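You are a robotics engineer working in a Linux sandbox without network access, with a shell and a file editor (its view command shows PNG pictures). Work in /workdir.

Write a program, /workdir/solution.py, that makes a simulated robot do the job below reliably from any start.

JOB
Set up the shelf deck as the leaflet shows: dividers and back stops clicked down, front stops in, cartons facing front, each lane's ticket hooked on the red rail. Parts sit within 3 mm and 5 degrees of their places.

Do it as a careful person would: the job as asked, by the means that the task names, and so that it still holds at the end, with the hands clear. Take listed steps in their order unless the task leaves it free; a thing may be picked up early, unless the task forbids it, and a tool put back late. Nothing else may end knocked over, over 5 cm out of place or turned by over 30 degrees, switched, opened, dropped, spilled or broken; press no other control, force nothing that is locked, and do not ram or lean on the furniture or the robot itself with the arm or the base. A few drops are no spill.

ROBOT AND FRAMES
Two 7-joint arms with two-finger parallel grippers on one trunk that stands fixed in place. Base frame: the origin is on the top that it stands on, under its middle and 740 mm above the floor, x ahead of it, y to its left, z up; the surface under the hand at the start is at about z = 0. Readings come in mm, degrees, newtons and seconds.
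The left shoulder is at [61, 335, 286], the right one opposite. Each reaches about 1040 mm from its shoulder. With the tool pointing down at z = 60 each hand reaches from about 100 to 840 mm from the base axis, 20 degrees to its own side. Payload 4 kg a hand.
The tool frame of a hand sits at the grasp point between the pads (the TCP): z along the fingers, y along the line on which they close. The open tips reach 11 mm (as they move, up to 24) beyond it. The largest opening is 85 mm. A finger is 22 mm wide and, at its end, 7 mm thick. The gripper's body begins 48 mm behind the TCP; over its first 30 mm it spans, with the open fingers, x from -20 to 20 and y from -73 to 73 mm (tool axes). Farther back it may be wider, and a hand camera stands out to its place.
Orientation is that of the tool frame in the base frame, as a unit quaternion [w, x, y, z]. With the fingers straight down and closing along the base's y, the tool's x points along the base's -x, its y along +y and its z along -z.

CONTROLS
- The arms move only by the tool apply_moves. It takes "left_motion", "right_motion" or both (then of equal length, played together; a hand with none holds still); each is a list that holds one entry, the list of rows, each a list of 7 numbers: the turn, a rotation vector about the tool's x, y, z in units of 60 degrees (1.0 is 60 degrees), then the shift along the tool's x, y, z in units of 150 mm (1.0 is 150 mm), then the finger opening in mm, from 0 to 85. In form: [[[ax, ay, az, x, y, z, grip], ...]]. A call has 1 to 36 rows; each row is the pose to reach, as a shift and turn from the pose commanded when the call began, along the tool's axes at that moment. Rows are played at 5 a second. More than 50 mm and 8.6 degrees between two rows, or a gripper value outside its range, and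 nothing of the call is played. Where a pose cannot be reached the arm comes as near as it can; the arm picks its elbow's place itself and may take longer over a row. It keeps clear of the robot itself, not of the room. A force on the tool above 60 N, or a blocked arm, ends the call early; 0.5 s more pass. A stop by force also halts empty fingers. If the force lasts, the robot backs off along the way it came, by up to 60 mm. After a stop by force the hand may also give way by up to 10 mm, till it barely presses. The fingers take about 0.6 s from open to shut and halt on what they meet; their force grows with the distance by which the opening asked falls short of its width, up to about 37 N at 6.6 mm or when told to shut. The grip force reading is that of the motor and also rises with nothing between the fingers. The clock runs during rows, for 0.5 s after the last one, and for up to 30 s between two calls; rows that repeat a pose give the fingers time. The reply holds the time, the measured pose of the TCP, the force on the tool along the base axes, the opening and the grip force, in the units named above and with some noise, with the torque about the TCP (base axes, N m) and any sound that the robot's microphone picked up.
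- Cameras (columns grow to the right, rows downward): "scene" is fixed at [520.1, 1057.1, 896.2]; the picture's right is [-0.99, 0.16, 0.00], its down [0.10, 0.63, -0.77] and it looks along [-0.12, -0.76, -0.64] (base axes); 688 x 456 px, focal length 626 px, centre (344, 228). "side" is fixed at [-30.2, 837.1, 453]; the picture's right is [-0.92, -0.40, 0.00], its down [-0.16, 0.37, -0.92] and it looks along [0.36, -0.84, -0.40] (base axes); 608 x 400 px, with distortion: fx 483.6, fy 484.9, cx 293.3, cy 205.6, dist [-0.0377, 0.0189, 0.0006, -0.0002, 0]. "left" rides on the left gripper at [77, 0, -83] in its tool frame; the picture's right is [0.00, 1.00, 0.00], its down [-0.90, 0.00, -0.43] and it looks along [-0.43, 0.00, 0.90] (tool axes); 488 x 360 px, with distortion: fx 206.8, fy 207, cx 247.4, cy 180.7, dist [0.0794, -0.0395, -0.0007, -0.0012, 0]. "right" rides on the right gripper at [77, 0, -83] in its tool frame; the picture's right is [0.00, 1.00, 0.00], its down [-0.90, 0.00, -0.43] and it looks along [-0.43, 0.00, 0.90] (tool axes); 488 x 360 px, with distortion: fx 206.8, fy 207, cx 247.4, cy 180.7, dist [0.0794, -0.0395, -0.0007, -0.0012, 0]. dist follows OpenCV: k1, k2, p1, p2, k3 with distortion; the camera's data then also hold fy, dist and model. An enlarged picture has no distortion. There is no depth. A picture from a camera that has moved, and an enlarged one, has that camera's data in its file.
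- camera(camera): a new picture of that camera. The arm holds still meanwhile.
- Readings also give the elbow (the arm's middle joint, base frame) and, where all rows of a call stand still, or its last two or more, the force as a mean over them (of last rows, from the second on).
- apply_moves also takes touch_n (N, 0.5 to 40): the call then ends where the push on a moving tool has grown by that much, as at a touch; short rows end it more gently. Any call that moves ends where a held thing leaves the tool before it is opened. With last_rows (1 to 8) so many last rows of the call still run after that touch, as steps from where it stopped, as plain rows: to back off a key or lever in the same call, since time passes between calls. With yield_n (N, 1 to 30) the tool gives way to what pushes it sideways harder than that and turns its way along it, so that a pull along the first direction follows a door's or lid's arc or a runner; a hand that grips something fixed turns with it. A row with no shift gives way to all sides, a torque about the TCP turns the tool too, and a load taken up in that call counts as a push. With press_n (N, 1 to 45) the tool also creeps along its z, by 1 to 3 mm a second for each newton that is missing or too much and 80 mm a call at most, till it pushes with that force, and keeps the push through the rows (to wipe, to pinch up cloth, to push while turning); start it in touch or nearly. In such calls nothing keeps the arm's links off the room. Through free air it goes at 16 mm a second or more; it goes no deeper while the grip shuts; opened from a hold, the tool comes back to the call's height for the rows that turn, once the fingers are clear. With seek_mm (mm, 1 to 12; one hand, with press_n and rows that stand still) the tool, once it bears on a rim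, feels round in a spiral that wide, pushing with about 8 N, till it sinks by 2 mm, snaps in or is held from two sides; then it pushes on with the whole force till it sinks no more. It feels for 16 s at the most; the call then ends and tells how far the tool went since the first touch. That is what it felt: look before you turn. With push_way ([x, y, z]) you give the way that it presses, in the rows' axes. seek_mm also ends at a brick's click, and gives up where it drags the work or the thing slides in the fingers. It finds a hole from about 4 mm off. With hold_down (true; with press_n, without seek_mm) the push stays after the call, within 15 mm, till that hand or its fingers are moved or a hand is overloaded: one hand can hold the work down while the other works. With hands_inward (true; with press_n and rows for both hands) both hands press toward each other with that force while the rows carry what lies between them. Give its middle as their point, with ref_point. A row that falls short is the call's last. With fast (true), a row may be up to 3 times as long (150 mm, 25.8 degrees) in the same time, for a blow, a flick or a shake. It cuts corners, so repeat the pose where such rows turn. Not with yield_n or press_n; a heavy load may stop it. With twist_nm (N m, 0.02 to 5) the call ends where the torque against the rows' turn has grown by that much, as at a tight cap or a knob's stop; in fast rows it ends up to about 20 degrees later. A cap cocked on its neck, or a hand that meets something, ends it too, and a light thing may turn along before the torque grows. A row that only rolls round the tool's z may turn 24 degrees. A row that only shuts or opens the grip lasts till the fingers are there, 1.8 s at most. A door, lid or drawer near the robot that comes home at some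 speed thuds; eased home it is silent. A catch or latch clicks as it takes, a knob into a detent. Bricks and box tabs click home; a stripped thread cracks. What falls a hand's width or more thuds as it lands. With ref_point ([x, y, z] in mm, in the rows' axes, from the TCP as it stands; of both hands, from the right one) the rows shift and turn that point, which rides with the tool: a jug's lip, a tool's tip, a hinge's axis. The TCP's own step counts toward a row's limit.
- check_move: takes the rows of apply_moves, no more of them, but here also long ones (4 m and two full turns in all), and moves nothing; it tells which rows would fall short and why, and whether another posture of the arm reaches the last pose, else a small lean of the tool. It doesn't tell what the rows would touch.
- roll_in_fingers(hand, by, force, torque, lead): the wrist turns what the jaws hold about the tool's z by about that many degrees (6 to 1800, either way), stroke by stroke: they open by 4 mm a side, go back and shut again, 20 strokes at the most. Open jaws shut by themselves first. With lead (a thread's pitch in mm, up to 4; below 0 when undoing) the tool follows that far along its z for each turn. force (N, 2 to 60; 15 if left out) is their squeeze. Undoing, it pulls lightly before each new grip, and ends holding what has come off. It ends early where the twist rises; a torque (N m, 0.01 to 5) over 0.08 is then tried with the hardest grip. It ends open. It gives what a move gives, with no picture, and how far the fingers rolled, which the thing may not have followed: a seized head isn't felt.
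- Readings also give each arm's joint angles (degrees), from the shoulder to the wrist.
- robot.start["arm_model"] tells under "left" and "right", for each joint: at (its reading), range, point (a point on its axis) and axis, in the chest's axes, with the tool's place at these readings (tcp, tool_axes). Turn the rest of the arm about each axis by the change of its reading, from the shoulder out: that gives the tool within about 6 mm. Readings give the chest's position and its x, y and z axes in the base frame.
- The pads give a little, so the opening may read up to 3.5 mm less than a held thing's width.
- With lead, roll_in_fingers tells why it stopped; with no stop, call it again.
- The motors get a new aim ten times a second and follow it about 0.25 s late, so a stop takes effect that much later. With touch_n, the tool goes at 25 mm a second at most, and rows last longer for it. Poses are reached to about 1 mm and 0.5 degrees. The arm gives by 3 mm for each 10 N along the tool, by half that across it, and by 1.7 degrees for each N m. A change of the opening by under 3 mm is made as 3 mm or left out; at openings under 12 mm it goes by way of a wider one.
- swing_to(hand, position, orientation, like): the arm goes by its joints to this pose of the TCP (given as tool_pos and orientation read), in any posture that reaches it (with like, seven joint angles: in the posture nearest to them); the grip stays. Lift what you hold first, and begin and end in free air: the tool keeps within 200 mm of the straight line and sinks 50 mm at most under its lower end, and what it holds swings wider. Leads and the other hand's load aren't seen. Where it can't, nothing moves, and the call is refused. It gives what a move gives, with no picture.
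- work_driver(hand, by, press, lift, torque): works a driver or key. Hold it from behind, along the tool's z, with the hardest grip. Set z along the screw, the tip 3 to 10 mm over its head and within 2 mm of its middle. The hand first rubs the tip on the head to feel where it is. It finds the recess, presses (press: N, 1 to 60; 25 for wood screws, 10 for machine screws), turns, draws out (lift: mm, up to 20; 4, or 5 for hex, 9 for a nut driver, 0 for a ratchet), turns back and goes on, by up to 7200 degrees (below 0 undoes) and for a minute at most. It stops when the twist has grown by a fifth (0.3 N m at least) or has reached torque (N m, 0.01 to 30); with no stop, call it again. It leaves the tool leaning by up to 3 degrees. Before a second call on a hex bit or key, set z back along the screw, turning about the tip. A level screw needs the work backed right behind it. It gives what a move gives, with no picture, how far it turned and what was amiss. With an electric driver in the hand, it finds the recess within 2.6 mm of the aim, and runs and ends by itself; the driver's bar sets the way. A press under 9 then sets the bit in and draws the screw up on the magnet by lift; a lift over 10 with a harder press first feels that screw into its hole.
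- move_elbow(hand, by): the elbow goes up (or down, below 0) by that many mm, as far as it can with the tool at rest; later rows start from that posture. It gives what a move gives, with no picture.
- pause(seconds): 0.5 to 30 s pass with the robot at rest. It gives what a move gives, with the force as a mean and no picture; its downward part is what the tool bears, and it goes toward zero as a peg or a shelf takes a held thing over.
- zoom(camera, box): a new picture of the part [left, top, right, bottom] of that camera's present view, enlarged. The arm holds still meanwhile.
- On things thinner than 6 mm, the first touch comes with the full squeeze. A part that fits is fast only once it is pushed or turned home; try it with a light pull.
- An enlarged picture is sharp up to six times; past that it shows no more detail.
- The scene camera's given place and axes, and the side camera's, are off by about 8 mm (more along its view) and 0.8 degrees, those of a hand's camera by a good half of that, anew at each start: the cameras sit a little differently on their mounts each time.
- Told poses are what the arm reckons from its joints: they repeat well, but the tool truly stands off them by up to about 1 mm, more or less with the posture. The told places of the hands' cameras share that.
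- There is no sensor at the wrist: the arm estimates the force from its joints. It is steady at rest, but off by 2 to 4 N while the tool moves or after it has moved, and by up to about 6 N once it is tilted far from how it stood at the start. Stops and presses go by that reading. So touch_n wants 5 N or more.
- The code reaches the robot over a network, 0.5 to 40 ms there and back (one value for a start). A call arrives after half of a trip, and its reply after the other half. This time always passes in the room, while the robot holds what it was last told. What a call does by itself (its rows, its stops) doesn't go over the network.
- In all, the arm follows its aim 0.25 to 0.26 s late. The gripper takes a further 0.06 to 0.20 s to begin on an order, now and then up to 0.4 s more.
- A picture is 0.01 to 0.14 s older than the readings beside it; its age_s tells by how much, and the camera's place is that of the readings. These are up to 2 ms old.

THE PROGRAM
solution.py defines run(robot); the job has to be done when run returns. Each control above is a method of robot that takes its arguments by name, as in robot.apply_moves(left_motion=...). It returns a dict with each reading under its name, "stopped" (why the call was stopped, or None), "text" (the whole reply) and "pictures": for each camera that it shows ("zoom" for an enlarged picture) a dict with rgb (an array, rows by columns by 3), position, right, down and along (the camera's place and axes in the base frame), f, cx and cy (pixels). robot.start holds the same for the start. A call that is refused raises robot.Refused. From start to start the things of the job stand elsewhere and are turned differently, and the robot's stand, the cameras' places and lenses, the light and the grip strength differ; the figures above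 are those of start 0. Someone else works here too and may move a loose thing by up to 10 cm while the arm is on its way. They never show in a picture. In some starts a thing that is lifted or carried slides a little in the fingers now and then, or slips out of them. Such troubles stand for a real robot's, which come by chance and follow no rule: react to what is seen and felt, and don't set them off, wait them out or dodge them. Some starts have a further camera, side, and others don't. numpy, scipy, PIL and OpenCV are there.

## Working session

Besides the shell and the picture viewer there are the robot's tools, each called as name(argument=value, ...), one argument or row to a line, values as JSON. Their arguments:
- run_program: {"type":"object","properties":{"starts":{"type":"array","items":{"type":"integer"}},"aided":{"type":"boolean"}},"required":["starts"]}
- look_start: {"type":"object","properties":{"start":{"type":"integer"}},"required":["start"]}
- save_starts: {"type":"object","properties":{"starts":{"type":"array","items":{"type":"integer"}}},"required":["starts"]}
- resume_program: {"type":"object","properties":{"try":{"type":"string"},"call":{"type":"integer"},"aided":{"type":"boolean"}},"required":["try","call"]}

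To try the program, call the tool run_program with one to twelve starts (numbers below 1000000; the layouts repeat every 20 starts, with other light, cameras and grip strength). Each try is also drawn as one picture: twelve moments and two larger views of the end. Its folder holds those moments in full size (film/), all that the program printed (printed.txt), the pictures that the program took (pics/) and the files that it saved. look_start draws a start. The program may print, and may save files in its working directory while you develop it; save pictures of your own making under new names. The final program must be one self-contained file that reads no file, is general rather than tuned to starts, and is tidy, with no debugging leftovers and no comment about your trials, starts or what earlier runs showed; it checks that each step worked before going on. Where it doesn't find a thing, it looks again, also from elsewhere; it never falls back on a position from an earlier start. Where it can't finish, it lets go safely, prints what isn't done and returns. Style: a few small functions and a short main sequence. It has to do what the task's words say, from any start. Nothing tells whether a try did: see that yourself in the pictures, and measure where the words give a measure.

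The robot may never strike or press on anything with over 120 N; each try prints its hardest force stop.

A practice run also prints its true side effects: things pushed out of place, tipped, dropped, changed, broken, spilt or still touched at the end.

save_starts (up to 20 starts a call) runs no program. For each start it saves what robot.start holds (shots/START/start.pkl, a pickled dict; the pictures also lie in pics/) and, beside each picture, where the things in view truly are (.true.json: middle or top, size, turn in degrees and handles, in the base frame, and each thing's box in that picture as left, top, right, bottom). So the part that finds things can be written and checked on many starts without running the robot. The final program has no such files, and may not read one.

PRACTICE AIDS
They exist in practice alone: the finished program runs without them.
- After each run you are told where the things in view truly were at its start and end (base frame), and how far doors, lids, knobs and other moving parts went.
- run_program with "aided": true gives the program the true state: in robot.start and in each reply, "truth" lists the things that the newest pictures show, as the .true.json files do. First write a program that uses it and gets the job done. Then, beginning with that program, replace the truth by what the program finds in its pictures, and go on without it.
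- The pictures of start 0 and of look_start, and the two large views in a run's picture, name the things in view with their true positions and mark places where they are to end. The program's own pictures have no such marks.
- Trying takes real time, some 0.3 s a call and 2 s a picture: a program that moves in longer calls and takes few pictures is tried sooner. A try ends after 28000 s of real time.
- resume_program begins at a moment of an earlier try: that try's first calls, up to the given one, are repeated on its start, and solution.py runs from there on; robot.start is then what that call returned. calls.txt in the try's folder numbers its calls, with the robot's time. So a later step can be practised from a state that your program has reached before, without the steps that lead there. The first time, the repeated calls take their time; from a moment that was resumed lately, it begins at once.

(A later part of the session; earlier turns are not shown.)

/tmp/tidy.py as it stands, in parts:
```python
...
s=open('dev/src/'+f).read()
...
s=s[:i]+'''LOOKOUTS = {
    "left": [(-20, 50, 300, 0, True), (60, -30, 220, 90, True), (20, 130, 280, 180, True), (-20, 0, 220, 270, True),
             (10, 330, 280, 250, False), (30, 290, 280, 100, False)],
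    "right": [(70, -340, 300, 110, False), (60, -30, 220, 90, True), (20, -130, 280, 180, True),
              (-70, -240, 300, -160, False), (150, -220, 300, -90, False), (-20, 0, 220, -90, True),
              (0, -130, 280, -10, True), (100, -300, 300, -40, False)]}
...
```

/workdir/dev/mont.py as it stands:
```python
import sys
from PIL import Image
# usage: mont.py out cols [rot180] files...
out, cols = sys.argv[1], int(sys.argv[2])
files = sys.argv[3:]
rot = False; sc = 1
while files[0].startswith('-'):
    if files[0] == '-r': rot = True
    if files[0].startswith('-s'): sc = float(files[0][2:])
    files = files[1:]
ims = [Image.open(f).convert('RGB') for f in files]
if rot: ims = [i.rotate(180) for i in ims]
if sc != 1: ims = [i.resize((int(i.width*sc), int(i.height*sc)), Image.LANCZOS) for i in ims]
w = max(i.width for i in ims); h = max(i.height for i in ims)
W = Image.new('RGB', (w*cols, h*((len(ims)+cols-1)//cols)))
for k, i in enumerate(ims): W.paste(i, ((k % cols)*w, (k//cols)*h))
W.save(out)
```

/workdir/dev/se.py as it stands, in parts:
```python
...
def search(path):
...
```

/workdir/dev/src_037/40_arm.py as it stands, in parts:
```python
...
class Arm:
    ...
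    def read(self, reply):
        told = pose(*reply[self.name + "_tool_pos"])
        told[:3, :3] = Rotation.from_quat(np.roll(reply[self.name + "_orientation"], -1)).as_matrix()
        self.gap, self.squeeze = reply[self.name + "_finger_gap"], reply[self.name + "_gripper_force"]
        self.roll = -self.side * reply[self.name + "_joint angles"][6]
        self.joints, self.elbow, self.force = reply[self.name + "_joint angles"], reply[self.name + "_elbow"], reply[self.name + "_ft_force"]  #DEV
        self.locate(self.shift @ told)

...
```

```bash
cd /workdir; cat dev/src/50_survey.py dev/src/55_recover.py
```

```text
# ---------------------------------------------------------------- finding the things

# Places of the tool (x, y, z, turn) for looking round, in the deck's frame, and whether the deck is in full view.
LOOKOUTS = {
    "left": [(-20, 50, 300, 0, True), (60, -30, 220, 90, True), (20, 130, 280, 180, True), (-20, 0, 220, 270, True),
             (10, 330, 280, 250, False), (30, 290, 280, 100, False)],
    "right": [(70, -340, 300, 110, False), (60, -30, 220, 90, True), (20, -130, 280, 180, True),
              (-70, -240, 300, -160, False), (150, -220, 300, -90, False), (-20, 0, 220, -90, True),
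              (0, -130, 280, -10, True), (100, -300, 300, -40, False)]}
UPRIGHT = [np.eye(4)]
LANE_COLOURS = ("pink", "green", "blue")


def surroundings(point, radius):
    return point[0] - radius, point[0] + radius, point[1] - radius, point[1] + radius


def spot_deck(views, point, radius):
    """The deck's pose near a point, or None."""
    if views:
        guesses = edge_guesses(DECK, views[:3], surroundings(point, radius), UPRIGHT, range(-32, 33, 4), 8)
        for merit, T in candidates(DECK, *guesses, views, 2, sigma=(10, 10, 10, 1, 1, 5), reach=8):
            note("deck", merit, T)  #DEV
            if merit > 0.3:
                return pose(*T[:2, 3], yaw=heading(T))


def find_deck(scene, arm):
    for x, y in ((330, 120), (400, -80), (450, 300), (520, 100)):
        if get_to(scene, arm, pose(x, y, 300) @ DOWN) and (T := spot_deck([arm.look()], (x, y), 180)) is not None:
            return scene.add(DECKS, T)
    raise Failed("the deck is not in sight")


def calibrate(arm, views, deck):
    """Work out how a hand's camera sits on its mount from views all round the deck. Returns the deck's pose."""
    def errors(x, edges):
        return [e.errors(deck @ twist(x[6:]), e.view.told @ twist(x[:6])) for e in edges]

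    x, sigma = np.zeros(12), (6, 6, 6, 0.6, 0.6, 0.6, 20, 20, 0.3, 0.05, 0.05, 3)
    for radius, step in ((20, 4), (8, 2), (0, 2)):
        edges, T = [], deck @ twist(x[6:])
        for view in views:
            near = np.arange(-radius, radius + 1, step)
            poses = spread_over(T[0, 3] + near, T[1, 3] + near, [heading(T)])
            best = poses[edge_scores(DECK, poses, view, step).argmax()]
            edges.append(Edges(DECK, fit(DECK, best, [view], (10, 10, 10, 1, 1, 1), 1.5 * step)[0], view, 0.7))
        for spread in (10, 2, 0.3):
            x = solve(lambda v: np.concatenate(errors(v, edges)), x, sigma, spread)
        arm.mount = twist(x[:6])
    misses = [np.median(np.abs(e)) if len(e) else np.inf for e in errors(x, edges)]
    note("mount", arm.name, x[:6], deck @ twist(x[6:]), misses)  #DEV
    if sum(miss < 0.4 for miss in misses) < 3:
        raise Failed(f"the views of the {arm.name} camera do not agree")
    return deck @ twist(x[6:])


def look_round(scene, arm):
    """Whole views of the work from many sides, taken with a camera that is calibrated on the way."""
    views, close = [], []
    for x, y, z, turn, sees_deck in LOOKOUTS[arm.name]:
        if go(scene, arm, scene.deck.pose @ pose(x, y, z, turn) @ DOWN):
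            views.append(arm.look())
            if sees_deck:
                close.append(arm.look(scene.deck.corners, 25))
    scene.deck.pose = calibrate(arm, close, scene.deck.pose)
    return views


def look_about(scene, point, radius, turn=0):
    """Whole views of a place from several sides, and views enlarged to a radius round it."""
    wholes, zooms = [], []
    for tilt, arm in itertools.product((25, 45), [arm for arm in scene.nearest_first(point) if not arm.load]):
        spots = [arm.viewpoint(point, azimuth + turn, tilt, 250 + radius / 2) for azimuth in range(0, 360, 60)]
        spots = [T for T in spots if arm.strain(T) < 8 and gap_between(hand_shape(85), T, scene.bodies(), 15) >= 15]
        for T in sorted(spots, key=lambda T: arm.wrist(T)[1]):
            if len(wholes) < 5 and get_to(scene, arm, T):
                wholes.append(arm.look())
                zooms.append(arm.look([point], radius))
    return wholes, zooms


def leaflet_options(views, area, known):
    """The leaflet's merit and pose. Its panels look much alike, so it is tried all along its line."""
    sigma, middle = (10, 10, 0, 0, 0, 3), pose(np.mean(area[:2]), np.mean(area[2:]))
    guesses = edge_guesses(LEAFLET, best_views(LEAFLET, middle, views, 3), area, UPRIGHT, range(-25, 26, 3), 10)
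    for _, T in candidates(LEAFLET, *guesses, views, 3, known, sigma, 10)[:1]:
        for reach in (8, 5):
            close, poses = best_views(LEAFLET, T, views, 6), T @ spread_over([0], range(-210, 211, 3), [0])
            scores = np.mean([edge_scores(LEAFLET, poses, view, 3, 200) for view in close], axis=0)
            T, quality = fit(LEAFLET, poses[scores.argmax()], close, sigma, reach, known)
        yield quality * np.sqrt(scores.max()), T


def spot(kind, colour, count, views, area, rests, known):
    """The poses of up to so many things of a kind, other than the known ones."""
    found = []
    if kind is LEAFLETS:
        options = leaflet_options(views, area, known)
    elif colour is None:
        guesses = edge_guesses(kind.shape, views[:4], area, rests, range(0, 360, 10), 4)
        options = candidates(kind.shape, *guesses, views, 8, known)
    else:
        guesses = colour_guesses(kind.shape, colour, views, area, rests, known)
        options = candidates(kind.shape, *guesses, views, 2 * count + 3, known)
    for merit, T in options:
        inside = apply(T, kind.shape.probes[0])
        overlaps = [shape.distance(apply(inverse(U), inside)) < 3 * (shape is kind.shape) for shape, U in known]
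        apart = all(overlap.mean() < 0.25 for overlap in overlaps)
        note("   option", kind.name, colour, merit, T, apart) if apart else None  #DEV
        if apart and merit > 0.3 and len(found) < count:
            found.append(T)
            known.append((kind.shape, T))
    return found


def find(scene, kind, colour, count, views, area, rests):
    """Add so many things of a kind to the scene. Where the views don't show them, look again from elsewhere."""
    found = []
    for attempt in range(3):
        poses = spot(kind, colour, count - len(found), views, area, rests, scene.bodies())
        found += [scene.add(kind, T, colour) for T in poses]
        if len(found) == count:
            return found
        x0, x1, y0, y1 = area
        for y in np.linspace(y0, y1, 2 * round((y1 - y0) / 400) + 1)[1::2] if attempt < 2 else ():
            views += look_about(scene, ((x0 + x1) / 2, y, 30), 150 - 80 * attempt, 30 * attempt)[0]
    raise Failed(f"a {kind.name} is not in sight")


def face_front(scene, thing, views):
    """Flip a thing's frame to agree with its print in these and earlier views. Returns how sure that is."""
    poses = [thing.pose @ flip for flip in thing.kind.flips]
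    if thing.proof is None:
        thing.proof = np.array([0.05 * T[0, 0] + 0.3 * T[2, 2] for T in poses])
    thing.proof += [print_match(thing, T, views, scene.bodies(thing)) for T in poses]
    best = thing.proof.argmax()
    thing.pose, thing.proof = poses[best], thing.proof[np.arange(len(poses)) ^ best]
    note("   print", thing.kind.name, thing.colour, thing.pose, best, thing.proof)  #DEV
    return thing.proof[0] - thing.proof[1:].max()


def make_sure_of_front(scene, thing, views):
    """Tell a thing's front from its back, with closer looks where the views leave that in doubt."""
    sure = face_front(scene, thing, views)
    for arm, turn in itertools.product(scene.nearest_first(thing.middle), (0, 180, 35, -35, 145, -145)):
        T = arm.viewpoint(thing.middle, heading(thing.pose) + turn, 42, 330)
        if sure < 0.4 and not arm.load and arm.strain(T) < 5 and get_to(scene, arm, T):
            sure = face_front(scene, thing, [arm.look(thing.corners, 15)])


def lane_order(view, leaflet, others):
    """The colours of the lanes from left to right in the leaflet's pictures of the cartons, or None if unclear."""
    y, z = (a.ravel() for a in np.meshgrid(np.arange(-50, 50), np.arange(105, 163)))
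    orders = set()
    for panel in (0, -135):
        points = apply(leaflet @ LEAFLET_FACE, np.c_[0 * y, y + panel, z])
        seen = view.shows(points, others)
        if seen.mean() > 0.8:
            tints = view.lookup(view.log, points[seen]) @ TINTS[:, 1:]
            tints -= np.median(tints, axis=0)
            masks = {c: (np.abs(tints - COLOURS[c][0][1:]) / COLOURS[c][1][1:] < 1.8).all(1) for c in LANE_COLOURS}
            note("   panel", panel, [(c, m.sum(), np.median(y[seen][m])) for c, m in masks.items()])  #DEV
            if min(mask.sum() for mask in masks.values()) > 40:
                orders.add(tuple(sorted(masks, key=lambda c: -np.median(y[seen][masks[c]]))))
    return orders.pop() if len(orders) == 1 else None


def read_leaflet(scene, leaflet):
    panels = apply(leaflet.pose @ LEAFLET_FACE, box(0, 0, -190, 55, 100, 170))
    for arm, turn in itertools.product(scene.arms, (10, -10, 25)):
        if get_to(scene, arm, arm.viewpoint(panels.mean(0), heading(leaflet.pose) + turn, 45, 380)):
            order = lane_order(arm.look(panels, 40), leaflet.pose, scene.bodies(leaflet))
            if order:
                return order
    raise Failed("the leaflet cannot be read")


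def take_stock(scene, views):
    """Find the leaflet, the racks and all the parts."""
    x, y = scene.deck.pose[:2, 3]
    table = x - 300, x + 340, y - 480, y + 480
    find(scene, LEAFLETS, None, 1, views, (x + 120, x + 330, y - 250, y + 250), UPRIGHT)
    for colour in LANE_COLOURS:
        find(scene, CARTONS, colour, 2, views, table, UPRIGHT)
    find(scene, DIVIDERS, "grey", 4, views, table, UPRIGHT)
    find(scene, BACK_STOPS, "black", 3, views, table, UPRIGHT + [pose(z=20, pitch=-90)])
    rack, = find(scene, SLOT_RACKS, "wood", 1, views, table, UPRIGHT)
    for along in (-78, 0, 78):
        scene.add(FRONT_STOPS, rack.pose @ pose(0, along, RIDING_HEIGHTS[FRONT_STOPS]))
    rack, = find(scene, HOOK_RACKS, "wood", 1, views, table, UPRIGHT)
    hooked = [pose(z=RIDING_HEIGHTS[TICKETS])]
    tickets = [find(scene, TICKETS, c, 1, views, surroundings(rack.middle, 130), hooked)[0] for c in LANE_COLOURS]
    rack.pose = pose(*np.mean([t.middle for t in tickets], axis=0)[:2], yaw=heading(tickets[0].pose))


def survey(scene):
    """Find everything, and return the colours of the lanes from left to right."""
    scene.things = []
    for arm in sorted(scene.arms, key=lambda arm: -abs(arm.tool[1, 3])):
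        arm.mount = np.eye(4)
        arm.swing_to_rest()
    scene.deck = find_deck(scene, scene.left)
    views = look_round(scene, scene.left)
    park(scene, scene.left)
    views += look_round(scene, scene.right)
    park(scene, scene.right)
    take_stock(scene, views)
    for thing in scene.things:
        if thing.kind.prints:
            make_sure_of_front(scene, thing, views)
    return read_leaflet(scene, scene.things[1])


def survey_until_done(scene):
    for _ in range(2):
        with contextlib.suppress(Failed):
            return survey(scene)
        note("TROUBLE survey")  #DEV
        untangle(scene)
    return survey(scene)
# ---------------------------------------------------------------- finding things again

FREELY = (3, 3, 3, 5, 5, 5)


def check_parts(scene, views):
    """Count as lost the parts that some views should show clearly, and don't."""
    for part in [t for t in scene.things if t.kind.grasps and (t.seat is None or t.kind.prints)]:
        points, others = apply(part.pose, part.shape.points), scene.bodies(part)
        clear = [view for view in views if view.shows(points, others).mean() > 0.6][:4]
        if len(clear) > 1 and part not in [arm.load for arm in scene.arms]:
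            quality = fit(part.shape, part.pose, clear, (2, 2, 0.5, 1, 1, 2), 3, others, pose(*part.middle))[1]
            note("   check", part.kind.name, part.middle, quality, len(clear))  #DEV
            if quality < 0.3:
                scene.lose(part)


def follow_rack(scene, part, views):
    """If the rack that a part rode on is no longer where it was, find it, and with it all its riders."""
    for rack in [t for t in scene.things if t.kind is RACKS.get(part.kind)]:
        riders = [t for t in scene.things + [part] if gap_between(t.shape, t.pose, [(rack.shape, rack.pose)], 3) < 3]
        others, close = scene.bodies(*riders), best_views(rack.shape, rack.pose, views, 3)
        if part in riders and fit(rack.shape, rack.pose, close, ON_TOP, 3, others)[1] < 0.35:
            for T in spot(rack.kind, rack.colour, 1, views, surroundings(rack.middle, 130), UPRIGHT, others):
                shift = min((T, T @ HALF_TURN), key=lambda U: offset(U, rack.pose)[1]) @ inverse(rack.pose)
                note("MOVED rack", shift)  #DEV
                for thing in riders:
                    thing.pose = shift @ thing.pose


def judge(part, T, wholes, zooms, known):
    """Fit a part from a guess at its pose. Returns how well the views bear that out, and the pose."""
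    shape, views = part.shape, best_views(part.shape, T, zooms + wholes, 5)
    T, quality = fit(shape, T, views, FREELY, 3, known, T @ pose(*shape.middle))
    inside = apply(T, shape.probes[0])
    sunk = np.minimum(inside[:, 2], clearance(inside, known)) < -1
    supports = [(other, U) for other, U in known if other is not LEAFLET]
    if sunk.mean() > 0.35 or gap_between(shape, T, supports, apply(T, shape.corners)[:, 2].min()) > 6:
        return 0.0, T
    merit = quality * np.mean([edge_scores(shape, T[None], view, 1.5)[0] for view in views])
    if part.colour not in (None, "grey"):
        merit *= min(1.0, 0.2 + 2 * np.mean([view.lookup(view.likeness(part.colour), inside) for view in wholes]))
    return merit, T


def likely_poses(scene, part, guesses, point, radius, wholes, zooms):
    """Poses at different places that a lost part may have, with their merits; the best come first."""
    shape, known = part.shape, scene.bodies()
    wholes, zooms = ([view.without(known) for view in views] for views in (wholes, zooms))
    views, area = (wholes, surroundings(point, 2 * radius)) if part.colour else (zooms, surroundings(point, radius))
    rests = resting_poses(shape) + [pose(z=z) for kind, z in RIDING_HEIGHTS.items() if kind is part.kind]
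    guesses = guesses + spot(part.kind, part.colour, 3, views, area, rests, scene.bodies())
    guesses += sharpen(shape, tumbled_guesses(shape, zooms, known, point, radius, max(1.2, radius / 65)), zooms, 6)
    found = []
    for merit, T in sorted((judge(part, T, wholes, zooms, known) for T in guesses), key=lambda pair: -pair[0]):
        if all(np.linalg.norm(apply(T, shape.middle) - apply(U, shape.middle)) > 25 for _, U in found):
            found.append((merit, T))
    turned = [judge(part, found[0][1] @ turn, wholes, zooms, known) for turn in lookalikes(shape)]
    scores = [merit * (1 + np.tanh(print_match(part, T, zooms, known) / 2) / 2) for merit, T in turned]
    note("   likely", [merit for merit, _ in found], "turned", [merit for merit, _ in turned], scores)  #DEV
    return [turned[np.argmax(scores)]] + found[1:]


def settled(shape, T):
    """A measured pose, made true to the top or the deck if the shape lies flat on it."""
    for rest, level in itertools.product(resting_poses(shape), (0, DECK_TOP)):
        U = pose(yaw=heading(T @ inverse(rest)), z=level) @ rest
        U[:2, 3] += (apply(T, shape.middle) - apply(U, shape.middle))[:2]
        if np.linalg.norm(apply(T, shape.corners) - apply(U, shape.corners), axis=1).max() < 2.2:
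            return U
    return T


def sightings(scene, part, point):
    """Poses that a lost part may have near a point, seen from afar and then from close by, with their merits."""
    wholes, zooms = look_about(scene, point, 120)
    stash(scene, part, [v for pair in zip(wholes, zooms) for v in pair])  #DEV
    if len(wholes) > 1:
        follow_rack(scene, part, wholes)
        check_parts(scene, zooms)
        for merit, T in likely_poses(scene, part, [part.pose, part.origin], point, 130, wholes, zooms)[:3]:
            middle, radius = apply(T, part.shape.middle), np.linalg.norm(part.shape.half) + 20
            wholes, zooms = look_about(scene, middle, radius, 30) if merit > 0.1 else ([], [])
            if len(wholes) > 1:
                stash(scene, dataclasses.replace(part, pose=T), [v for pair in zip(wholes, zooms) for v in pair])  #DEV
                yield likely_poses(scene, part, [T], middle, radius, wholes, zooms)[0]


def search_points(scene, point):
    """A point, and then places all round it."""
    ring = [apply(pose(*point[:2], 20, azimuth), [190, 0, 0]) for azimuth in range(0, 360, 60)]
    return [np.r_[point[:2], 20]] + sorted(ring, key=lambda place: abs(place[0] - scene.deck.pose[0, 3]))


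def find_part_again(scene, part):
    """Search round the place where a part was lost. If the last sighting led nowhere, the next must be clearer."""
    if part.lost_at is None:
        part.lost_at, enough = part.middle, 0.33
    else:
        enough = 0.5
    points = search_points(scene, part.lost_at)
    if np.linalg.norm((part.middle - part.lost_at)[:2]) > 40:
        points.insert(0, np.r_[part.middle[:2], 20])
    best, T = 0.2, None
    for merit, U in (seen for point in points for seen in sightings(scene, part, point)):
        note("  sighting", merit, U)  #DEV
        if merit > best:
            best, T = merit, settled(part.shape, U)
        if best > enough:
            break
    if T is None:
        raise Unseen(f"a {part.kind.name} is not in sight")
    note("FOUND AGAIN", part.kind.name, T, best)  #DEV
    if part.seat is not None and misfit(part.kind, T, scene.deck.pose @ part.seat) > 0.85:
        part.seat = None
    part.pose, part.proof = T, np.eye(len(part.kind.flips) or 1)[0]
    scene.things.append(part)


def find_again(scene, thing):
    """Find a thing that was moved or has fallen."""
    for arm in scene.arms:
        if not arm.load and arm.grip < 85:
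            withdraw(scene, arm)
    if thing is not scene.deck:
        return find_part_again(scene, thing)
    for point in search_points(scene, thing.middle):
        if (T := spot_deck(look_about(scene, point, 150)[0], point, 130)) is not None:
            return scene.move_deck(T)
    raise Unseen("the deck is not in sight")
```

```bash
cd /workdir; sed -n 1,135p dev/src/40_arm.py; cut -c1-200 runs/038_start100/log.txt | sed -n '1,70p' | grep -v " go \|check:"
```

```text
# ---------------------------------------------------------------- arms

DOWN = pose(pitch=180)
UPPER_ARM, FOREARM, WRIST = 421.0, 314.0, 310.0
ELBOW_UP = [0, 0, 0, 105, 0, 75, 0]


class Failed(Exception):
    """A step did not work."""


class Blocked(Failed):
    """No grasp does for a part as things stand."""


class Stuck(Failed):
    """An arm was held up on its way."""


class Unseen(Failed):
    """A thing is nowhere to be seen."""


class Missing(Failed):
    """A thing is not where it was thought to be."""

    def __init__(self, thing):
        super().__init__(f"a {thing.kind.name} is not where it was")
        self.thing = thing


def lean_and_turn(T):
    """A tool's lean from straight down, as a rotation vector, and its turn about its own axis."""
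    axis = np.array([T[1, 2], -T[0, 2], 0])
    lean = np.degrees(np.arctan2(np.linalg.norm(axis), -T[2, 2])) * axis / (np.linalg.norm(axis) + 1e-12)
    return lean, heading(twist(np.r_[0, 0, 0, -lean]) @ T @ DOWN)


class Arm:
    def __init__(self, robot, name):
        self.robot, self.name, self.side = robot, name, 1 if name == "left" else -1
        self.other = self.load = self.grasp = None
        self.mishaps = []           # tool poses at which something went wrong
        self.shift = np.eye(4)      # from the pose that the arm tells to the one that it has
        self.read(robot.start)
        self.shoulder = np.add(robot.start["chest position"], robot.start["arm_model"][name]["point"][1])
        self.rest = pose(340, 400 * self.side, 330, 180) @ DOWN
        self.aside = pose(300, 700 * self.side, 350, 180 + 45 * self.side) @ DOWN
        self.grip, self.mount, self.lens = 85.0, np.eye(4), robot.start["pictures"][name]
        self.eye = inverse(self.tool) @ camera_pose(self.lens)

    def read(self, reply):
        told = pose(*reply[self.name + "_tool_pos"])
        told[:3, :3] = Rotation.from_quat(np.roll(reply[self.name + "_orientation"], -1)).as_matrix()
        self.gap, self.squeeze = reply[self.name + "_finger_gap"], reply[self.name + "_gripper_force"]
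        self.roll = -self.side * reply[self.name + "_joint angles"][6]
        self.joints, self.elbow, self.force = reply[self.name + "_joint angles"], reply[self.name + "_elbow"], reply[self.name + "_ft_force"]  #DEV
        self.locate(self.shift @ told)

    def locate(self, tool):
        self.tool = tool
        if self.load:
            self.load.pose = tool @ inverse(self.grasp.pose)

    def correct(self, error):
        self.shift = error @ self.shift
        self.locate(error @ self.tool)

    def bodies(self, T=None):
        """The hand, and what it holds, with the tool at a pose."""
        T = self.tool if T is None else T
        hand = [(hand_shape(round(max(self.gap, self.grip))), T)]
        return hand + [(self.load.shape, T @ inverse(self.grasp.pose))] if self.load else hand

    def strain(self, T):
        """How awkward a pose is for this arm with its elbow up; endless where it is out of reach."""
        x, y, z = spine = (T[:3, 3] - np.outer([120, 220, WRIST], T[:3, 2])).T
        distance = np.linalg.norm(spine[:, -1] - self.shoulder)
        column = np.hypot(x - self.shoulder[0], abs(y) - abs(self.shoulder[1]))[z < 420].min(initial=999)
        trunk = np.hypot(x - 25 + z / 4, y).min()
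        bend, roll = self.wrist(T)
        if not (255 < distance < 715 and 12 < bend < 112 and abs(roll) < 165 and column > 122 and trunk > 75):
            return np.inf
        excess = [(self.side * roll - 100) / 40, (-self.side * roll - 60) / 40, (bend - 90) / 15, (30 - bend) / 12,
                  (300 - distance) / 30, (distance - 620) / 60, (-self.side * T[1, 3] - 50) / 150,
                  (160 - column) / 20, (130 - trunk) / 25]
        return (np.maximum(excess, 0) ** 2).sum()

    def risk(self, T):
        """The cost of a pose near those at which something went wrong; endless after two mishaps like it."""
        angles = [offset(mishap, T)[1] for mishap in self.mishaps if np.linalg.norm((mishap - T)[:2, 3]) < 40]
        alike = sum(angle < 25 for angle in angles)
        return 8 * alike + 4 * len(angles) if alike < 2 else np.inf

    def wrist(self, T):
        """The wrist's bend, and its roll from the middle of its range, with the elbow up."""
        reach = T[:3, 3] - WRIST * T[:3, 2] - self.shoulder
        distance = np.linalg.norm(reach)
        out = reach / distance
        up = np.array([0, 0, 1]) - out * out[2]
        cosine = min(max((distance ** 2 + FOREARM ** 2 - UPPER_ARM ** 2) / (2 * distance * FOREARM), -1), 1)
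        x, y, z = (cosine * out - np.sqrt(1 - cosine ** 2) * up / np.linalg.norm(up)) @ T[:3, :3]
        return np.degrees([np.arctan2(np.hypot(x, y), z), np.arctan2(y, x)])

    def line(self, A, B, step=40.0):
        """Poses from A to B. The tool turns the way round that keeps the wrist off its stop."""
        (lean0, turn0), (lean1, turn1) = lean_and_turn(A), lean_and_turn(B)
        options = []
        for turn in (turn1 - turn0) % 360 - np.array([0, 360]):
            shift, angle = B[:3, 3] - A[:3, 3], abs(turn) + np.linalg.norm(lean1 - lean0)
            count = int(max(np.linalg.norm(shift) / step, angle / 7.5)) + 1
            poses = [twist(np.r_[A[:3, 3] + t * shift, lean0 + t * (lean1 - lean0)]) @ pose(yaw=turn0 + t * turn) @ DOWN
                     for t in np.arange(count + 1) / count]
            if abs(turn) < 20:
                return poses[1:]
            rolls = np.unwrap([self.roll] + [self.wrist(T)[1] for T in poses], period=360)
            options.append((abs(rolls[-1]) > 180, abs(turn), poses[1:]))
        return min(options, key=lambda option: option[:2])[2]

    def motion(self, poses):
        scale = np.array([150, 150, 150, 60, 60, 60])
        rows = [[*np.roll(untwist(inverse(self.tool) @ T) / scale, 3).tolist(), float(self.grip)] for T in poses]
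        return {self.name + "_motion": [rows]}

    def can_follow(self, poses):
        some = poses[::-len(poses) // 30][::-1]
        return self.name + " hand would fall short" not in self.robot.check_move(**self.motion(some))

    def holds(self):
        return self.squeeze > 3 and self.gap > 1.5

    def follow(self, reply):
        """Take in the readings of both arms, and notice if a hand has lost its load."""
        for arm in (self.other, self):
            arm.read(reply)
  16 c9    21.8 deck 0.82 [350.8 70.8 1.34 0.17 0.15 0.17]
  38 c31   41.3 mount left [0.90 -0.09 1.85 -0.16 -0.26 -0.08] [352.2 69.8 0.01 0.16 0.01 0.00] [0.16 0.25 0.23 0.20]
  41 c34   46.9   unwound left [0.40 -3.1 14.0 105.3 0.70 77.6 13.5]
  72 c64   69.6 mount right [-0.15 4.2 3.9 0.02 -0.48 -0.28] [354.2 69.6 0.01 0.13 0.00 -0.00] [0.13 0.17 0.19 0.21]
  78 c67   77.9   unwound right [-0.10 -2.90 13.6 105.1 0.50 77.8 13.6]
  98 c69   80.3    option leaflet None 0.45 [551.3 120.8 -0.00 0.78 0.00 0.00] True
 116 c69   80.3    option carton pink 0.69 [538.7 -181.6 0.00 -0.20 0.00 0.00] True
 116 c69   80.3    option carton pink 0.67 [613.7 -150.7 0.00 22.8 0.00 0.00] True
 133 c69   80.3    option carton green 0.66 [561.5 -275.1 0.00 174.2 0.00 0.00] True
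 133 c69   80.3    option carton green 0.63 [431.2 -123.8 0.00 172.9 0.00 0.00] True
 151 c69   80.3    option carton blue 0.78 [415.5 -252.1 0.00 -163.3 0.00 0.00] True
 151 c69   80.3    option carton blue 0.61 [498.8 -48.2 0.00 -161.4 0.00 0.00] True
 151 c69   80.3    option carton blue 0.28 [374.4 -415.7 0.00 2.17 0.00 0.00] True
 176 c69   80.3    option divider grey 0.61 [265.8 404.9 0.00 -16.7 0.00 0.00] True
 176 c69   80.3    option divider grey 0.55 [222.7 302.9 0.00 -3.4 0.00 0.00] True
 176 c69   80.3    option divider grey 0.50 [229.9 236.7 0.00 -15.8 0.00 0.00] True
 176 c69   80.3    option divider grey 0.49 [309.0 345.0 0.00 0.28 0.00 0.00] True
 201 c69   80.3    option back stop black 0.65 [418.0 378.6 20.0 0.00 -90.0 -142.3] True
 201 c69   80.3    option back stop black 0.62 [388.8 290.2 0.00 22.2 0.00 0.00] True
 201 c69   80.3    option back stop black 0.61 [424.5 225.4 0.00 -1.33 0.00 0.00] True
 214 c69   80.3    option rack of the front stops wood 0.74 [324.5 -245.8 0.00 -165.7 0.00 0.00] True
 229 c69   80.3    option rack of the tickets wood 0.37 [203.4 -212.2 0.00 164.7 0.00 0.00] True
 244 c69   80.3    option ticket pink 0.55 [200.2 -211.5 20.0 -13.4 0.00 0.00] True
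 244 c69   80.3    option ticket pink 0.16 [181.3 -217.6 20.0 28.1 0.00 0.00] True
 259 c69   80.3    option ticket green 0.58 [182.8 -287.7 20.0 -12.7 0.00 0.00] True
 269 c69   80.3    option ticket blue 0.51 [216.9 -135.2 20.0 166.3 0.00 0.00] True
 271 c69   80.3    print carton pink [538.7 -181.6 0.00 -0.20 0.00 0.00] 0 [1.42 -0.45 0.03 -1.94]
 273 c69   80.3    print carton pink [613.7 -150.7 0.00 22.8 0.00 0.00] 0 [1.30 -0.14 -0.11 -2.09]
 275 c69   80.3    print carton green [561.5 -275.1 0.00 -5.8 0.00 0.00] 1 [1.18 -0.16 -0.08 -1.66]
 276 c69   80.3    print carton green [431.2 -123.8 0.00 -7.1 0.00 0.00] 1 [1.24 -0.25 -0.12 -1.68]
 277 c69   80.3    print carton blue [415.5 -252.1 0.00 16.7 0.00 0.00] 1 [0.49 0.17 -0.45 -0.50]
 301 c72  113.9    print carton blue [415.5 -252.1 0.00 16.7 0.00 0.00] 0 [0.83 -0.11 -0.77 -0.78]
 301 c72  113.9    print carton blue [498.8 -48.2 0.00 18.6 0.00 0.00] 1 [1.56 -0.40 -0.05 -1.93]
 301 c72  113.9    print ticket pink [200.2 -211.5 20.0 -13.4 0.00 0.00] 0 [0.35 -0.61]
 301 c72  113.9    print ticket green [182.8 -287.7 20.0 -12.7 0.00 0.00] 0 [0.35 -0.12]
 301 c72  113.9    print ticket blue [216.9 -135.2 20.0 -13.7 0.00 0.00] 1 [0.35 -0.21]
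 307 c78  117.9   unwound right [4.8 -3.3 18.2 105.4 0.80 77.7 13.4]
 315 c86  123.4   unwound left [-0.30 -3.1 13.1 105.3 0.80 77.6 13.3]
 320 c89  129.3    panel 0 [[pink 667 15.0] [green 290 2.00] [blue 367 -13.0]]
 320 c89  129.3    panel -135 [[pink 793 18.0] [green 352 5.0] [blue 495 -12.0]]
```

```bash
cd /workdir; cat > dev/tk.py <<'E'
import sys,re,glob
for run in sys.argv[1:]:
  for d in sorted(glob.glob(f'runs/{run}_start*'),key=lambda s:int(s.split('start')[1])):
    L=open(d+'/log.txt').read().split('\n')
    out=[];cur=None;ins=[];moved=[];insp=None
    for l in L:
        m=re.search(r' plan (\w+) (\w+).* (left|right) total',l)
        if m: cur=(m.group(1),m.group(3)[0]);insp=None
        if ' inspect ' in l: insp=l.split()[-2]
        if 'MOVED deck' in l: moved.append(l.split('[')[1].split(']')[0])
        m=re.search(r' sits (\S+) \[(\S+) (\S+) (\S+)',l)
        if m:
            if insp=='ticket': ins.append(m.group(3))
            elif insp is None and cur and cur[0]=='ticket': out.append(cur[1]+m.group(3))
    print(d.split('/')[1],'put',' '.join(out),'| insp',' '.join(ins),'| moved',len(moved),moved[:4])
E
python3 dev/tk.py 027 038; ls runs/038_start100/s6[0-9]*
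```

```text
027_start40 put l-0.27 l-0.11 l0.15 | insp -0.54 0.69 -0.02 | moved 0 []
027_start42 put l1.41 l1.02 l0.23 l0.39 | insp 2.17 1.20 0.72 1.23 | moved 1 ['0.38 0.14 -0.40']
027_start43 put l-0.03 l-0.17 l-0.47 | insp -0.46 -0.23 -0.06 | moved 0 []
027_start44 put l0.43 l0.33 l0.70 | insp 1.19 1.11 0.39 | moved 0 []
027_start45 put l0.60 l0.66 l0.86 | insp 0.70 0.66 0.80 | moved 1 ['-1.80 2.13 -0.02']
027_start46 put r0.06 r-0.30 l-0.14 | insp 0.20 -0.35 -0.57 | moved 0 []
027_start50 put l0.69 l-0.05 l0.46 | insp 1.25 0.62 0.06 | moved 1 ['0.23 1.37 -0.04']
027_start51 put r-0.64 l-0.66 l0.21 | insp -0.70 0.46 -0.74 | moved 2 ['-1.18 1.19 0.15', '-1.34 -0.60 -0.14']
027_start52 put l0.08 l-0.06 r-0.29 | insp 0.12 0.02 -0.14 | moved 1 ['0.73 -0.96 0.06']
027_start54 put r-0.07 r-0.27 r0.25 | insp -0.00 -0.05 0.34 | moved 1 ['-1.17 0.35 -0.09']
027_start57 put l-1.06 l-0.93 r-0.08 | insp -1.41 -0.73 0.26 | moved 3 ['-1.08 -0.29 0.43', '-0.53 -1.17 0.02', '0.06 1.48 -0.06']
027_start59 put l0.04 l0.50 l0.10 | insp 0.07 -0.12 0.40 | moved 0 []
038_start93 put l-0.08 l0.00 l0.32 | insp -0.30 0.70 0.08 | moved 0 []
038_start94 put r-0.56 r0.10 l-0.87 | insp 0.41 -0.21 0.81 | moved 2 ['0.63 0.08 -0.34', '-0.27 0.13 0.44']
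038_start95 put r-0.72 r0.11 l-0.45 | insp 0.73 -0.57 0.42 | moved 0 []
038_start96 put l-0.12 l0.24 l-0.15 | insp -0.26 -0.20 0.05 | moved 0 []
038_start97 put l-0.67 l-0.09 l-0.63 | insp -1.90 -0.60 -0.16 | moved 0 []
038_start98 put r0.03 r0.36 l-0.77 | insp 0.53 -0.95 0.01 | moved 0 []
038_start99 put l-1.62 l-0.38 l0.28 | insp -1.97 0.70 -0.25 | moved 1 ['-0.63 1.34 0.09']
038_start100 put l-1.49 l-2.47 r-2.26 l-1.28 l-0.73 r0.18 r-0.58 | insp -2.26 -2.07 | moved 4 ['0.74 -0.97 -0.05', '0.13 -1.50 0.11', '0.67 -1.74 -0.05', '0.88 -1.49 0.02']
038_start101 put r0.09 r0.68 l0.25 | insp -0.11 -0.77 0.72 | moved 1 ['0.39 -1.19 0.08']
038_start102 put l0.61 l-0.34 l0.09 | insp 0.78 0.00 -0.39 | moved 0 []
038_start103 put l-0.50 l-0.40 l-0.61 | insp -0.76 -0.56 -0.21 | moved 2 ['0.00 0.10 -0.33', '-0.20 -0.40 0.32']
038_start104 put l0.05 l0.58 l0.57 | insp -1.06 -0.03 0.55 | moved 0 []
runs/038_start100/s604_holdticket.jpg
runs/038_start100/s615_sitsticketpink-84.jpg
runs/038_start100/s625_pickticket.jpg
runs/038_start100/s635_deck.jpg
runs/038_start100/s637_holdticket.jpg
runs/038_start100/s646_sitsticketblue-84.jpg
runs/038_start100/s656_pickticket.jpg
runs/038_start100/s666_deck.jpg
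runs/038_start100/s668_holdticket.jpg
runs/038_start100/s677_sitsticketblue-84.jpg
runs/038_start100/s687_pickticket.jpg
runs/038_start100/s699_holdticket.jpg
```

```bash
cd /workdir; python3 dev/mont.py /tmp/m.png 1 runs/038_start100/s637_holdticket.jpg runs/038_start100/s646_sits*.jpg runs/038_start100/s666_deck.jpg; cat dev/t56.py; cat dev/st.py | head -50
```

```text
from st import *
run='033_start88'
L=[l.split() for l in open(f'/workdir/runs/{run}/calls.txt') if l[0].isdigit()]
pics=sorted([f for f in glob.glob(f'/workdir/runs/{run}/pics/*.png') if not os.path.basename(f).startswith('000')],key=lambda f:int(os.path.basename(f).split('_')[0]))
calls=[int(l[0]) for l in L if l[-1] in('zoom','camera')]
print(len(pics),len(calls)); P=dict(zip(calls,pics))
sc=state(run,340); frame,others=sc.frame(); st=pickle.load(open(f'/workdir/runs/{run}/state340.pkl','rb'))
true=pose(353,70,0); ims=[]
for c,k in((337,0),(338,1),(359,0),(360,1),(370,0),(371,1),(372,0),(373,1)):
    v=vload(P[c],FakeArm(st['mounts'][k],3 if c==359 else 85))
    res=[]
    for dx in(-4,-2,0,2,4):
        T,q=fit(frame,pose(dx)@true,[v],(2,2,0.3,0,0,0.3),2.5,others); res.append((round(q,2),(xyz(T)-xyz(true))[:4].round(1).tolist()))
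    print(c,os.path.basename(P[c]),sorted(set(map(str,res))))
    if c>=372:
        S=true@pose(-62.1,64,22); T,q=refit(FRONT_STOP,S,[v],(2,2,1,1,1,2),others+[(frame,true)],S@pose(*FRONT_STOP.middle),NUDGES); print('  fs',round(q,2),xyz(T)-xyz(S))
"""offline scenes from saved states"""
import sys, re; sys.path.insert(0,'/workdir/dev')
from t13 import *
def state(run, call):
    st=pickle.load(open(f'/workdir/runs/{run}/state{call:03d}.pkl','rb')); s=int(re.search(r'start(\d+)',run).group(1))
    sc=Scene(NS(start=pickle.load(open(f'/workdir/shots/{s%20}/start.pkl','rb'))))
    for a,m,sh in zip(sc.arms,st['mounts'],st['shoulders']): a.mount=m; a.shoulder=sh; a.tool=a.rest
    for n,c,T,seat in st['things']: sc.add(KINDS[n],T,c).seat=seat
    sc.deck=sc.things[0]; return sc
def why(sc,part,grasp,T,slack):
    tool,hand=T@grasp.pose,hand_shape(grasp.opening(slack))
    return sorted((round(min(gap_between(hand,raised(tool,r),[(t.shape,t.pose)],30) for r in (0,30)),1),t.kind.name) for t in sc.things if t is not part)[:2]
```

View /tmp/m.png

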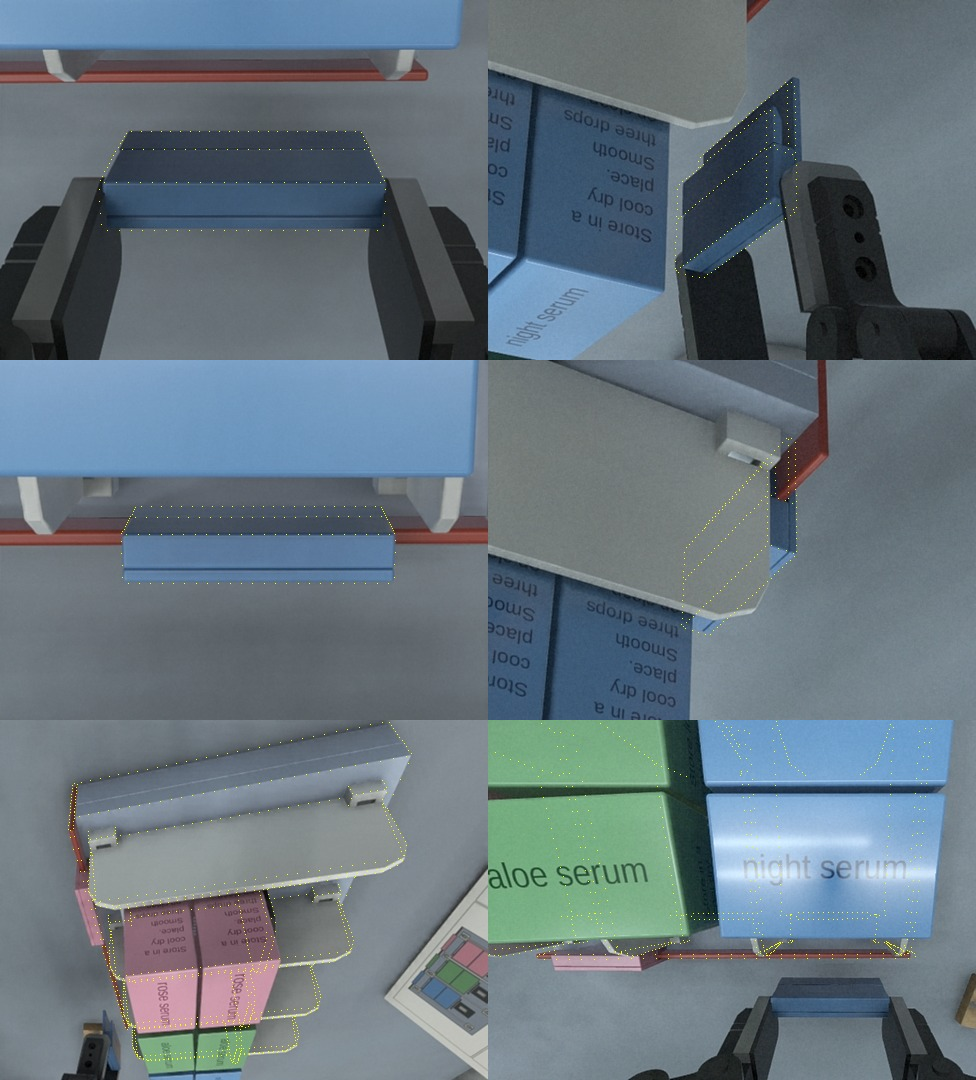

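```bash
cd /workdir; ls runs/038_start100/state*.pkl | tr '\n' ' ' | sed 's/runs.038_start100.//g'; grep -n "def vload" -A8 dev/*.py | head -30; grep -n "class FakeArm" -A10 dev/*.py | head -30; sed -n 135,200p dev/src/40_arm.py; sed -n '630,648p' runs/038_start100/calls.txt
```

```text
state089.pkl state1139.pkl state117.pkl state1362.pkl state150.pkl state1588.pkl state1823.pkl state183.pkl state2058.pkl state217.pkl state2290.pkl state243.pkl state2522.pkl state271.pkl state2745.pkl state2980.pkl state3206.pkl state330.pkl state3429.pkl state351.pkl state3655.pkl state368.pkl state3890.pkl state394.pkl state4125.pkl state420.pkl state4348.pkl state451.pkl state4583.pkl state478.pkl state502.pkl state529.pkl state555.pkl state582.pkl state615.pkl state646.pkl state677.pkl state709.pkl state741.pkl state783.pkl state809.pkl state840.pkl state873.pkl state904.pkl dev/dbg.py:16:def vload(path, arm):
dev/dbg.py-17-    p = load(path); T = np.eye(4); T[:3, :3] = Rotation.from_matrix(np.c_[p['right'], p['down'], p['along']]).as_matrix(); T[:3, 3] = p['position']
dev/dbg.py-18-    arm.tool = T @ inverse(TOOL_CAM)
dev/dbg.py-19-    return View(p, arm)
dev/dbg.py-20-def overlay(view, items, hand=False, gamma=0.7, up=1):
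dev/dbg.py-21-    im = np.ascontiguousarray((255 * (view.rgb / 255.) ** gamma).astype(np.uint8))
dev/dbg.py-22-    if up != 1: im = cv2.resize(im, None, fx=up, fy=up, interpolation=cv2.INTER_CUBIC)
dev/dbg.py-23-    if hand: items = list(items) + [(*view.hands[0], (0, 255, 255))]
dev/dbg.py-24-    for it in items:
dev/dbg.py:14:class FakeArm:
dev/dbg.py-15-    def __init__(s, mount=None, gap=85): s.mount = np.eye(4) if mount is None else mount; s.gap = gap; s.shift = np.eye(4); s.tool = np.eye(4); s.other = NS(gap=85, tool=pose(-2000, 0, -2000))
dev/dbg.py-16-def vload(path, arm):
dev/dbg.py-17-    p = load(path); T = np.eye(4); T[:3, :3] = Rotation.from_matrix(np.c_[p['right'], p['down'], p['along']]).as_matrix(); T[:3, 3] = p['position']
dev/dbg.py-18-    arm.tool = T @ inverse(TOOL_CAM)
dev/dbg.py-19-    return View(p, arm)
dev/dbg.py-20-def overlay(view, items, hand=False, gamma=0.7, up=1):
dev/dbg.py-21-    im = np.ascontiguousarray((255 * (view.rgb / 255.) ** gamma).astype(np.uint8))
dev/dbg.py-22-    if up != 1: im = cv2.resize(im, None, fx=up, fy=up, interpolation=cv2.INTER_CUBIC)
dev/dbg.py-23-    if hand: items = list(items) + [(*view.hands[0], (0, 255, 255))]
dev/dbg.py-24-    for it in items:
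            arm.read(reply)
        for arm in (self.other, self):
            if arm.load and not arm.holds():
                fallen, self.load, self.other.load = arm.load, None, None
                note("  SLIPPED", arm.tool, arm.gap, arm.squeeze)  #DEV
                raise Missing(fallen)
        return reply

    def play(self, poses, **options):
        """Move through poses, in as many calls as they need. Returns the last reply."""
        for k in range(0, len(poses), 35):
            rows = poses[k:k + 35]
            reply = self.follow(self.robot.apply_moves(**self.motion(rows + rows[-1:]), **options))
            if options and reply["stopped"]:
                break
            if reply["stopped"] or offset(self.tool, rows[-1])[0] > 25:
                note("  HELD", reply["text"][:400])  #DEV
                self.mishaps.append(poses[-1])
                raise Stuck(f"the {self.name} arm was held up")
        return reply

    def move(self, target, step=40.0, **options):
        return self.play(self.line(self.tool, target, step), **options)

    def fingers(self, opening):
        self.grip = opening
        self.play([self.tool] * 2)

    def press(self, force, **options):
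        """Push straight down with a force, and tell whether something clicked."""
        reply = self.play([self.tool] * 2, press_n=force, push_way=(-self.tool[2, :3]).tolist(), **options)
        return any(sound in str(reply.get("heard")) for sound in ("snap", "click"))

    def swing_to_rest(self):
        """Go to the pose of rest by the joints, which brings the elbow up."""
        if (rise := self.rest[2, 3] - self.tool[2, 3]) > 20:
            ways = [self.line(self.tool, pose(k / 2, k * self.side, rise) @ self.tool) for k in (0, 100, 250)]
            self.play(next(filter(self.can_follow, ways), ways[0]))
        place, turn = self.rest[:3, 3].tolist(), np.roll(Rotation.from_matrix(self.rest[:3, :3]).as_quat(), 1).tolist()
        with contextlib.suppress(self.robot.Refused):
            self.follow(self.robot.swing_to(hand=self.name, position=place, orientation=turn, like=ELBOW_UP))

    def viewpoint(self, point, azimuth, tilt, distance):
        """The tool's pose for a look at a point, tilted from straight down toward an azimuth."""
        camera = pose(*point, yaw=azimuth) @ pose(pitch=-tilt) @ pose(yaw=90, roll=180) @ pose(z=-distance)
        return camera @ inverse(self.eye)

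    def faces(self, point):
        """Whether a point lies before the camera, and near enough to be measured."""
        x, y, z = apply(inverse(self.tool @ self.eye), point)
        return np.hypot(x, y) < 1.2 * z and np.linalg.norm([x, y, z]) < 520

    def look(self, points=None, margin=0.0):
        """A whole picture, or one enlarged to some points with a margin in mm."""
        if points is None:
            return View(self.robot.camera(camera=self.name)["pictures"][self.name], self)
        lens, size = self.lens, np.array(self.lens["rgb"].shape[1::-1])
        q = apply(inverse(self.tool @ self.eye @ self.mount), points)
        q[:, 2] = np.maximum(q[:, 2], np.maximum(np.hypot(q[:, 0], q[:, 1]) / 1.5, 20))
        K = np.array([[lens["f"], 0, lens["cx"]], [0, lens.get("fy", lens["f"]), lens["cy"]], [0, 0, 1]])
        uv = cv2.projectPoints(q, np.zeros(3), np.zeros(3), K, np.array(lens.get("dist", [0.0] * 5)))[0].reshape(-1, 2)
        low, high = uv.min(0).clip(0, size), uv.max(0).clip(0, size)
        half = size / 2 * np.clip(((high - low + 2 * margin * lens["f"] / q[:, 2].mean()) / size).max(), 1 / 6, 1)
        middle = np.clip((low + high) / 2, half, size - half)
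        reply = self.robot.zoom(camera=self.name, box=[int(v) for v in (*(middle - half), *(middle + half))])
        return View(reply["pictures"]["zoom"], self)
630 869.5 s check_move
631 873.0 s apply_moves
632 873.1 s check_move
633 876.6 s apply_moves
634 876.7 s zoom
635 876.7 s zoom
636 879.4 s zoom
637 879.4 s zoom
638 880.2 s check_move
639 883.3 s apply_moves
640 884.6 s apply_moves
641 886.3 s apply_moves
642 887.9 s apply_moves
643 887.9 s zoom
644 887.9 s zoom
645 890.7 s zoom
646 890.7 s zoom
647 891.9 s check_move
648 894.8 s apply_moves
```

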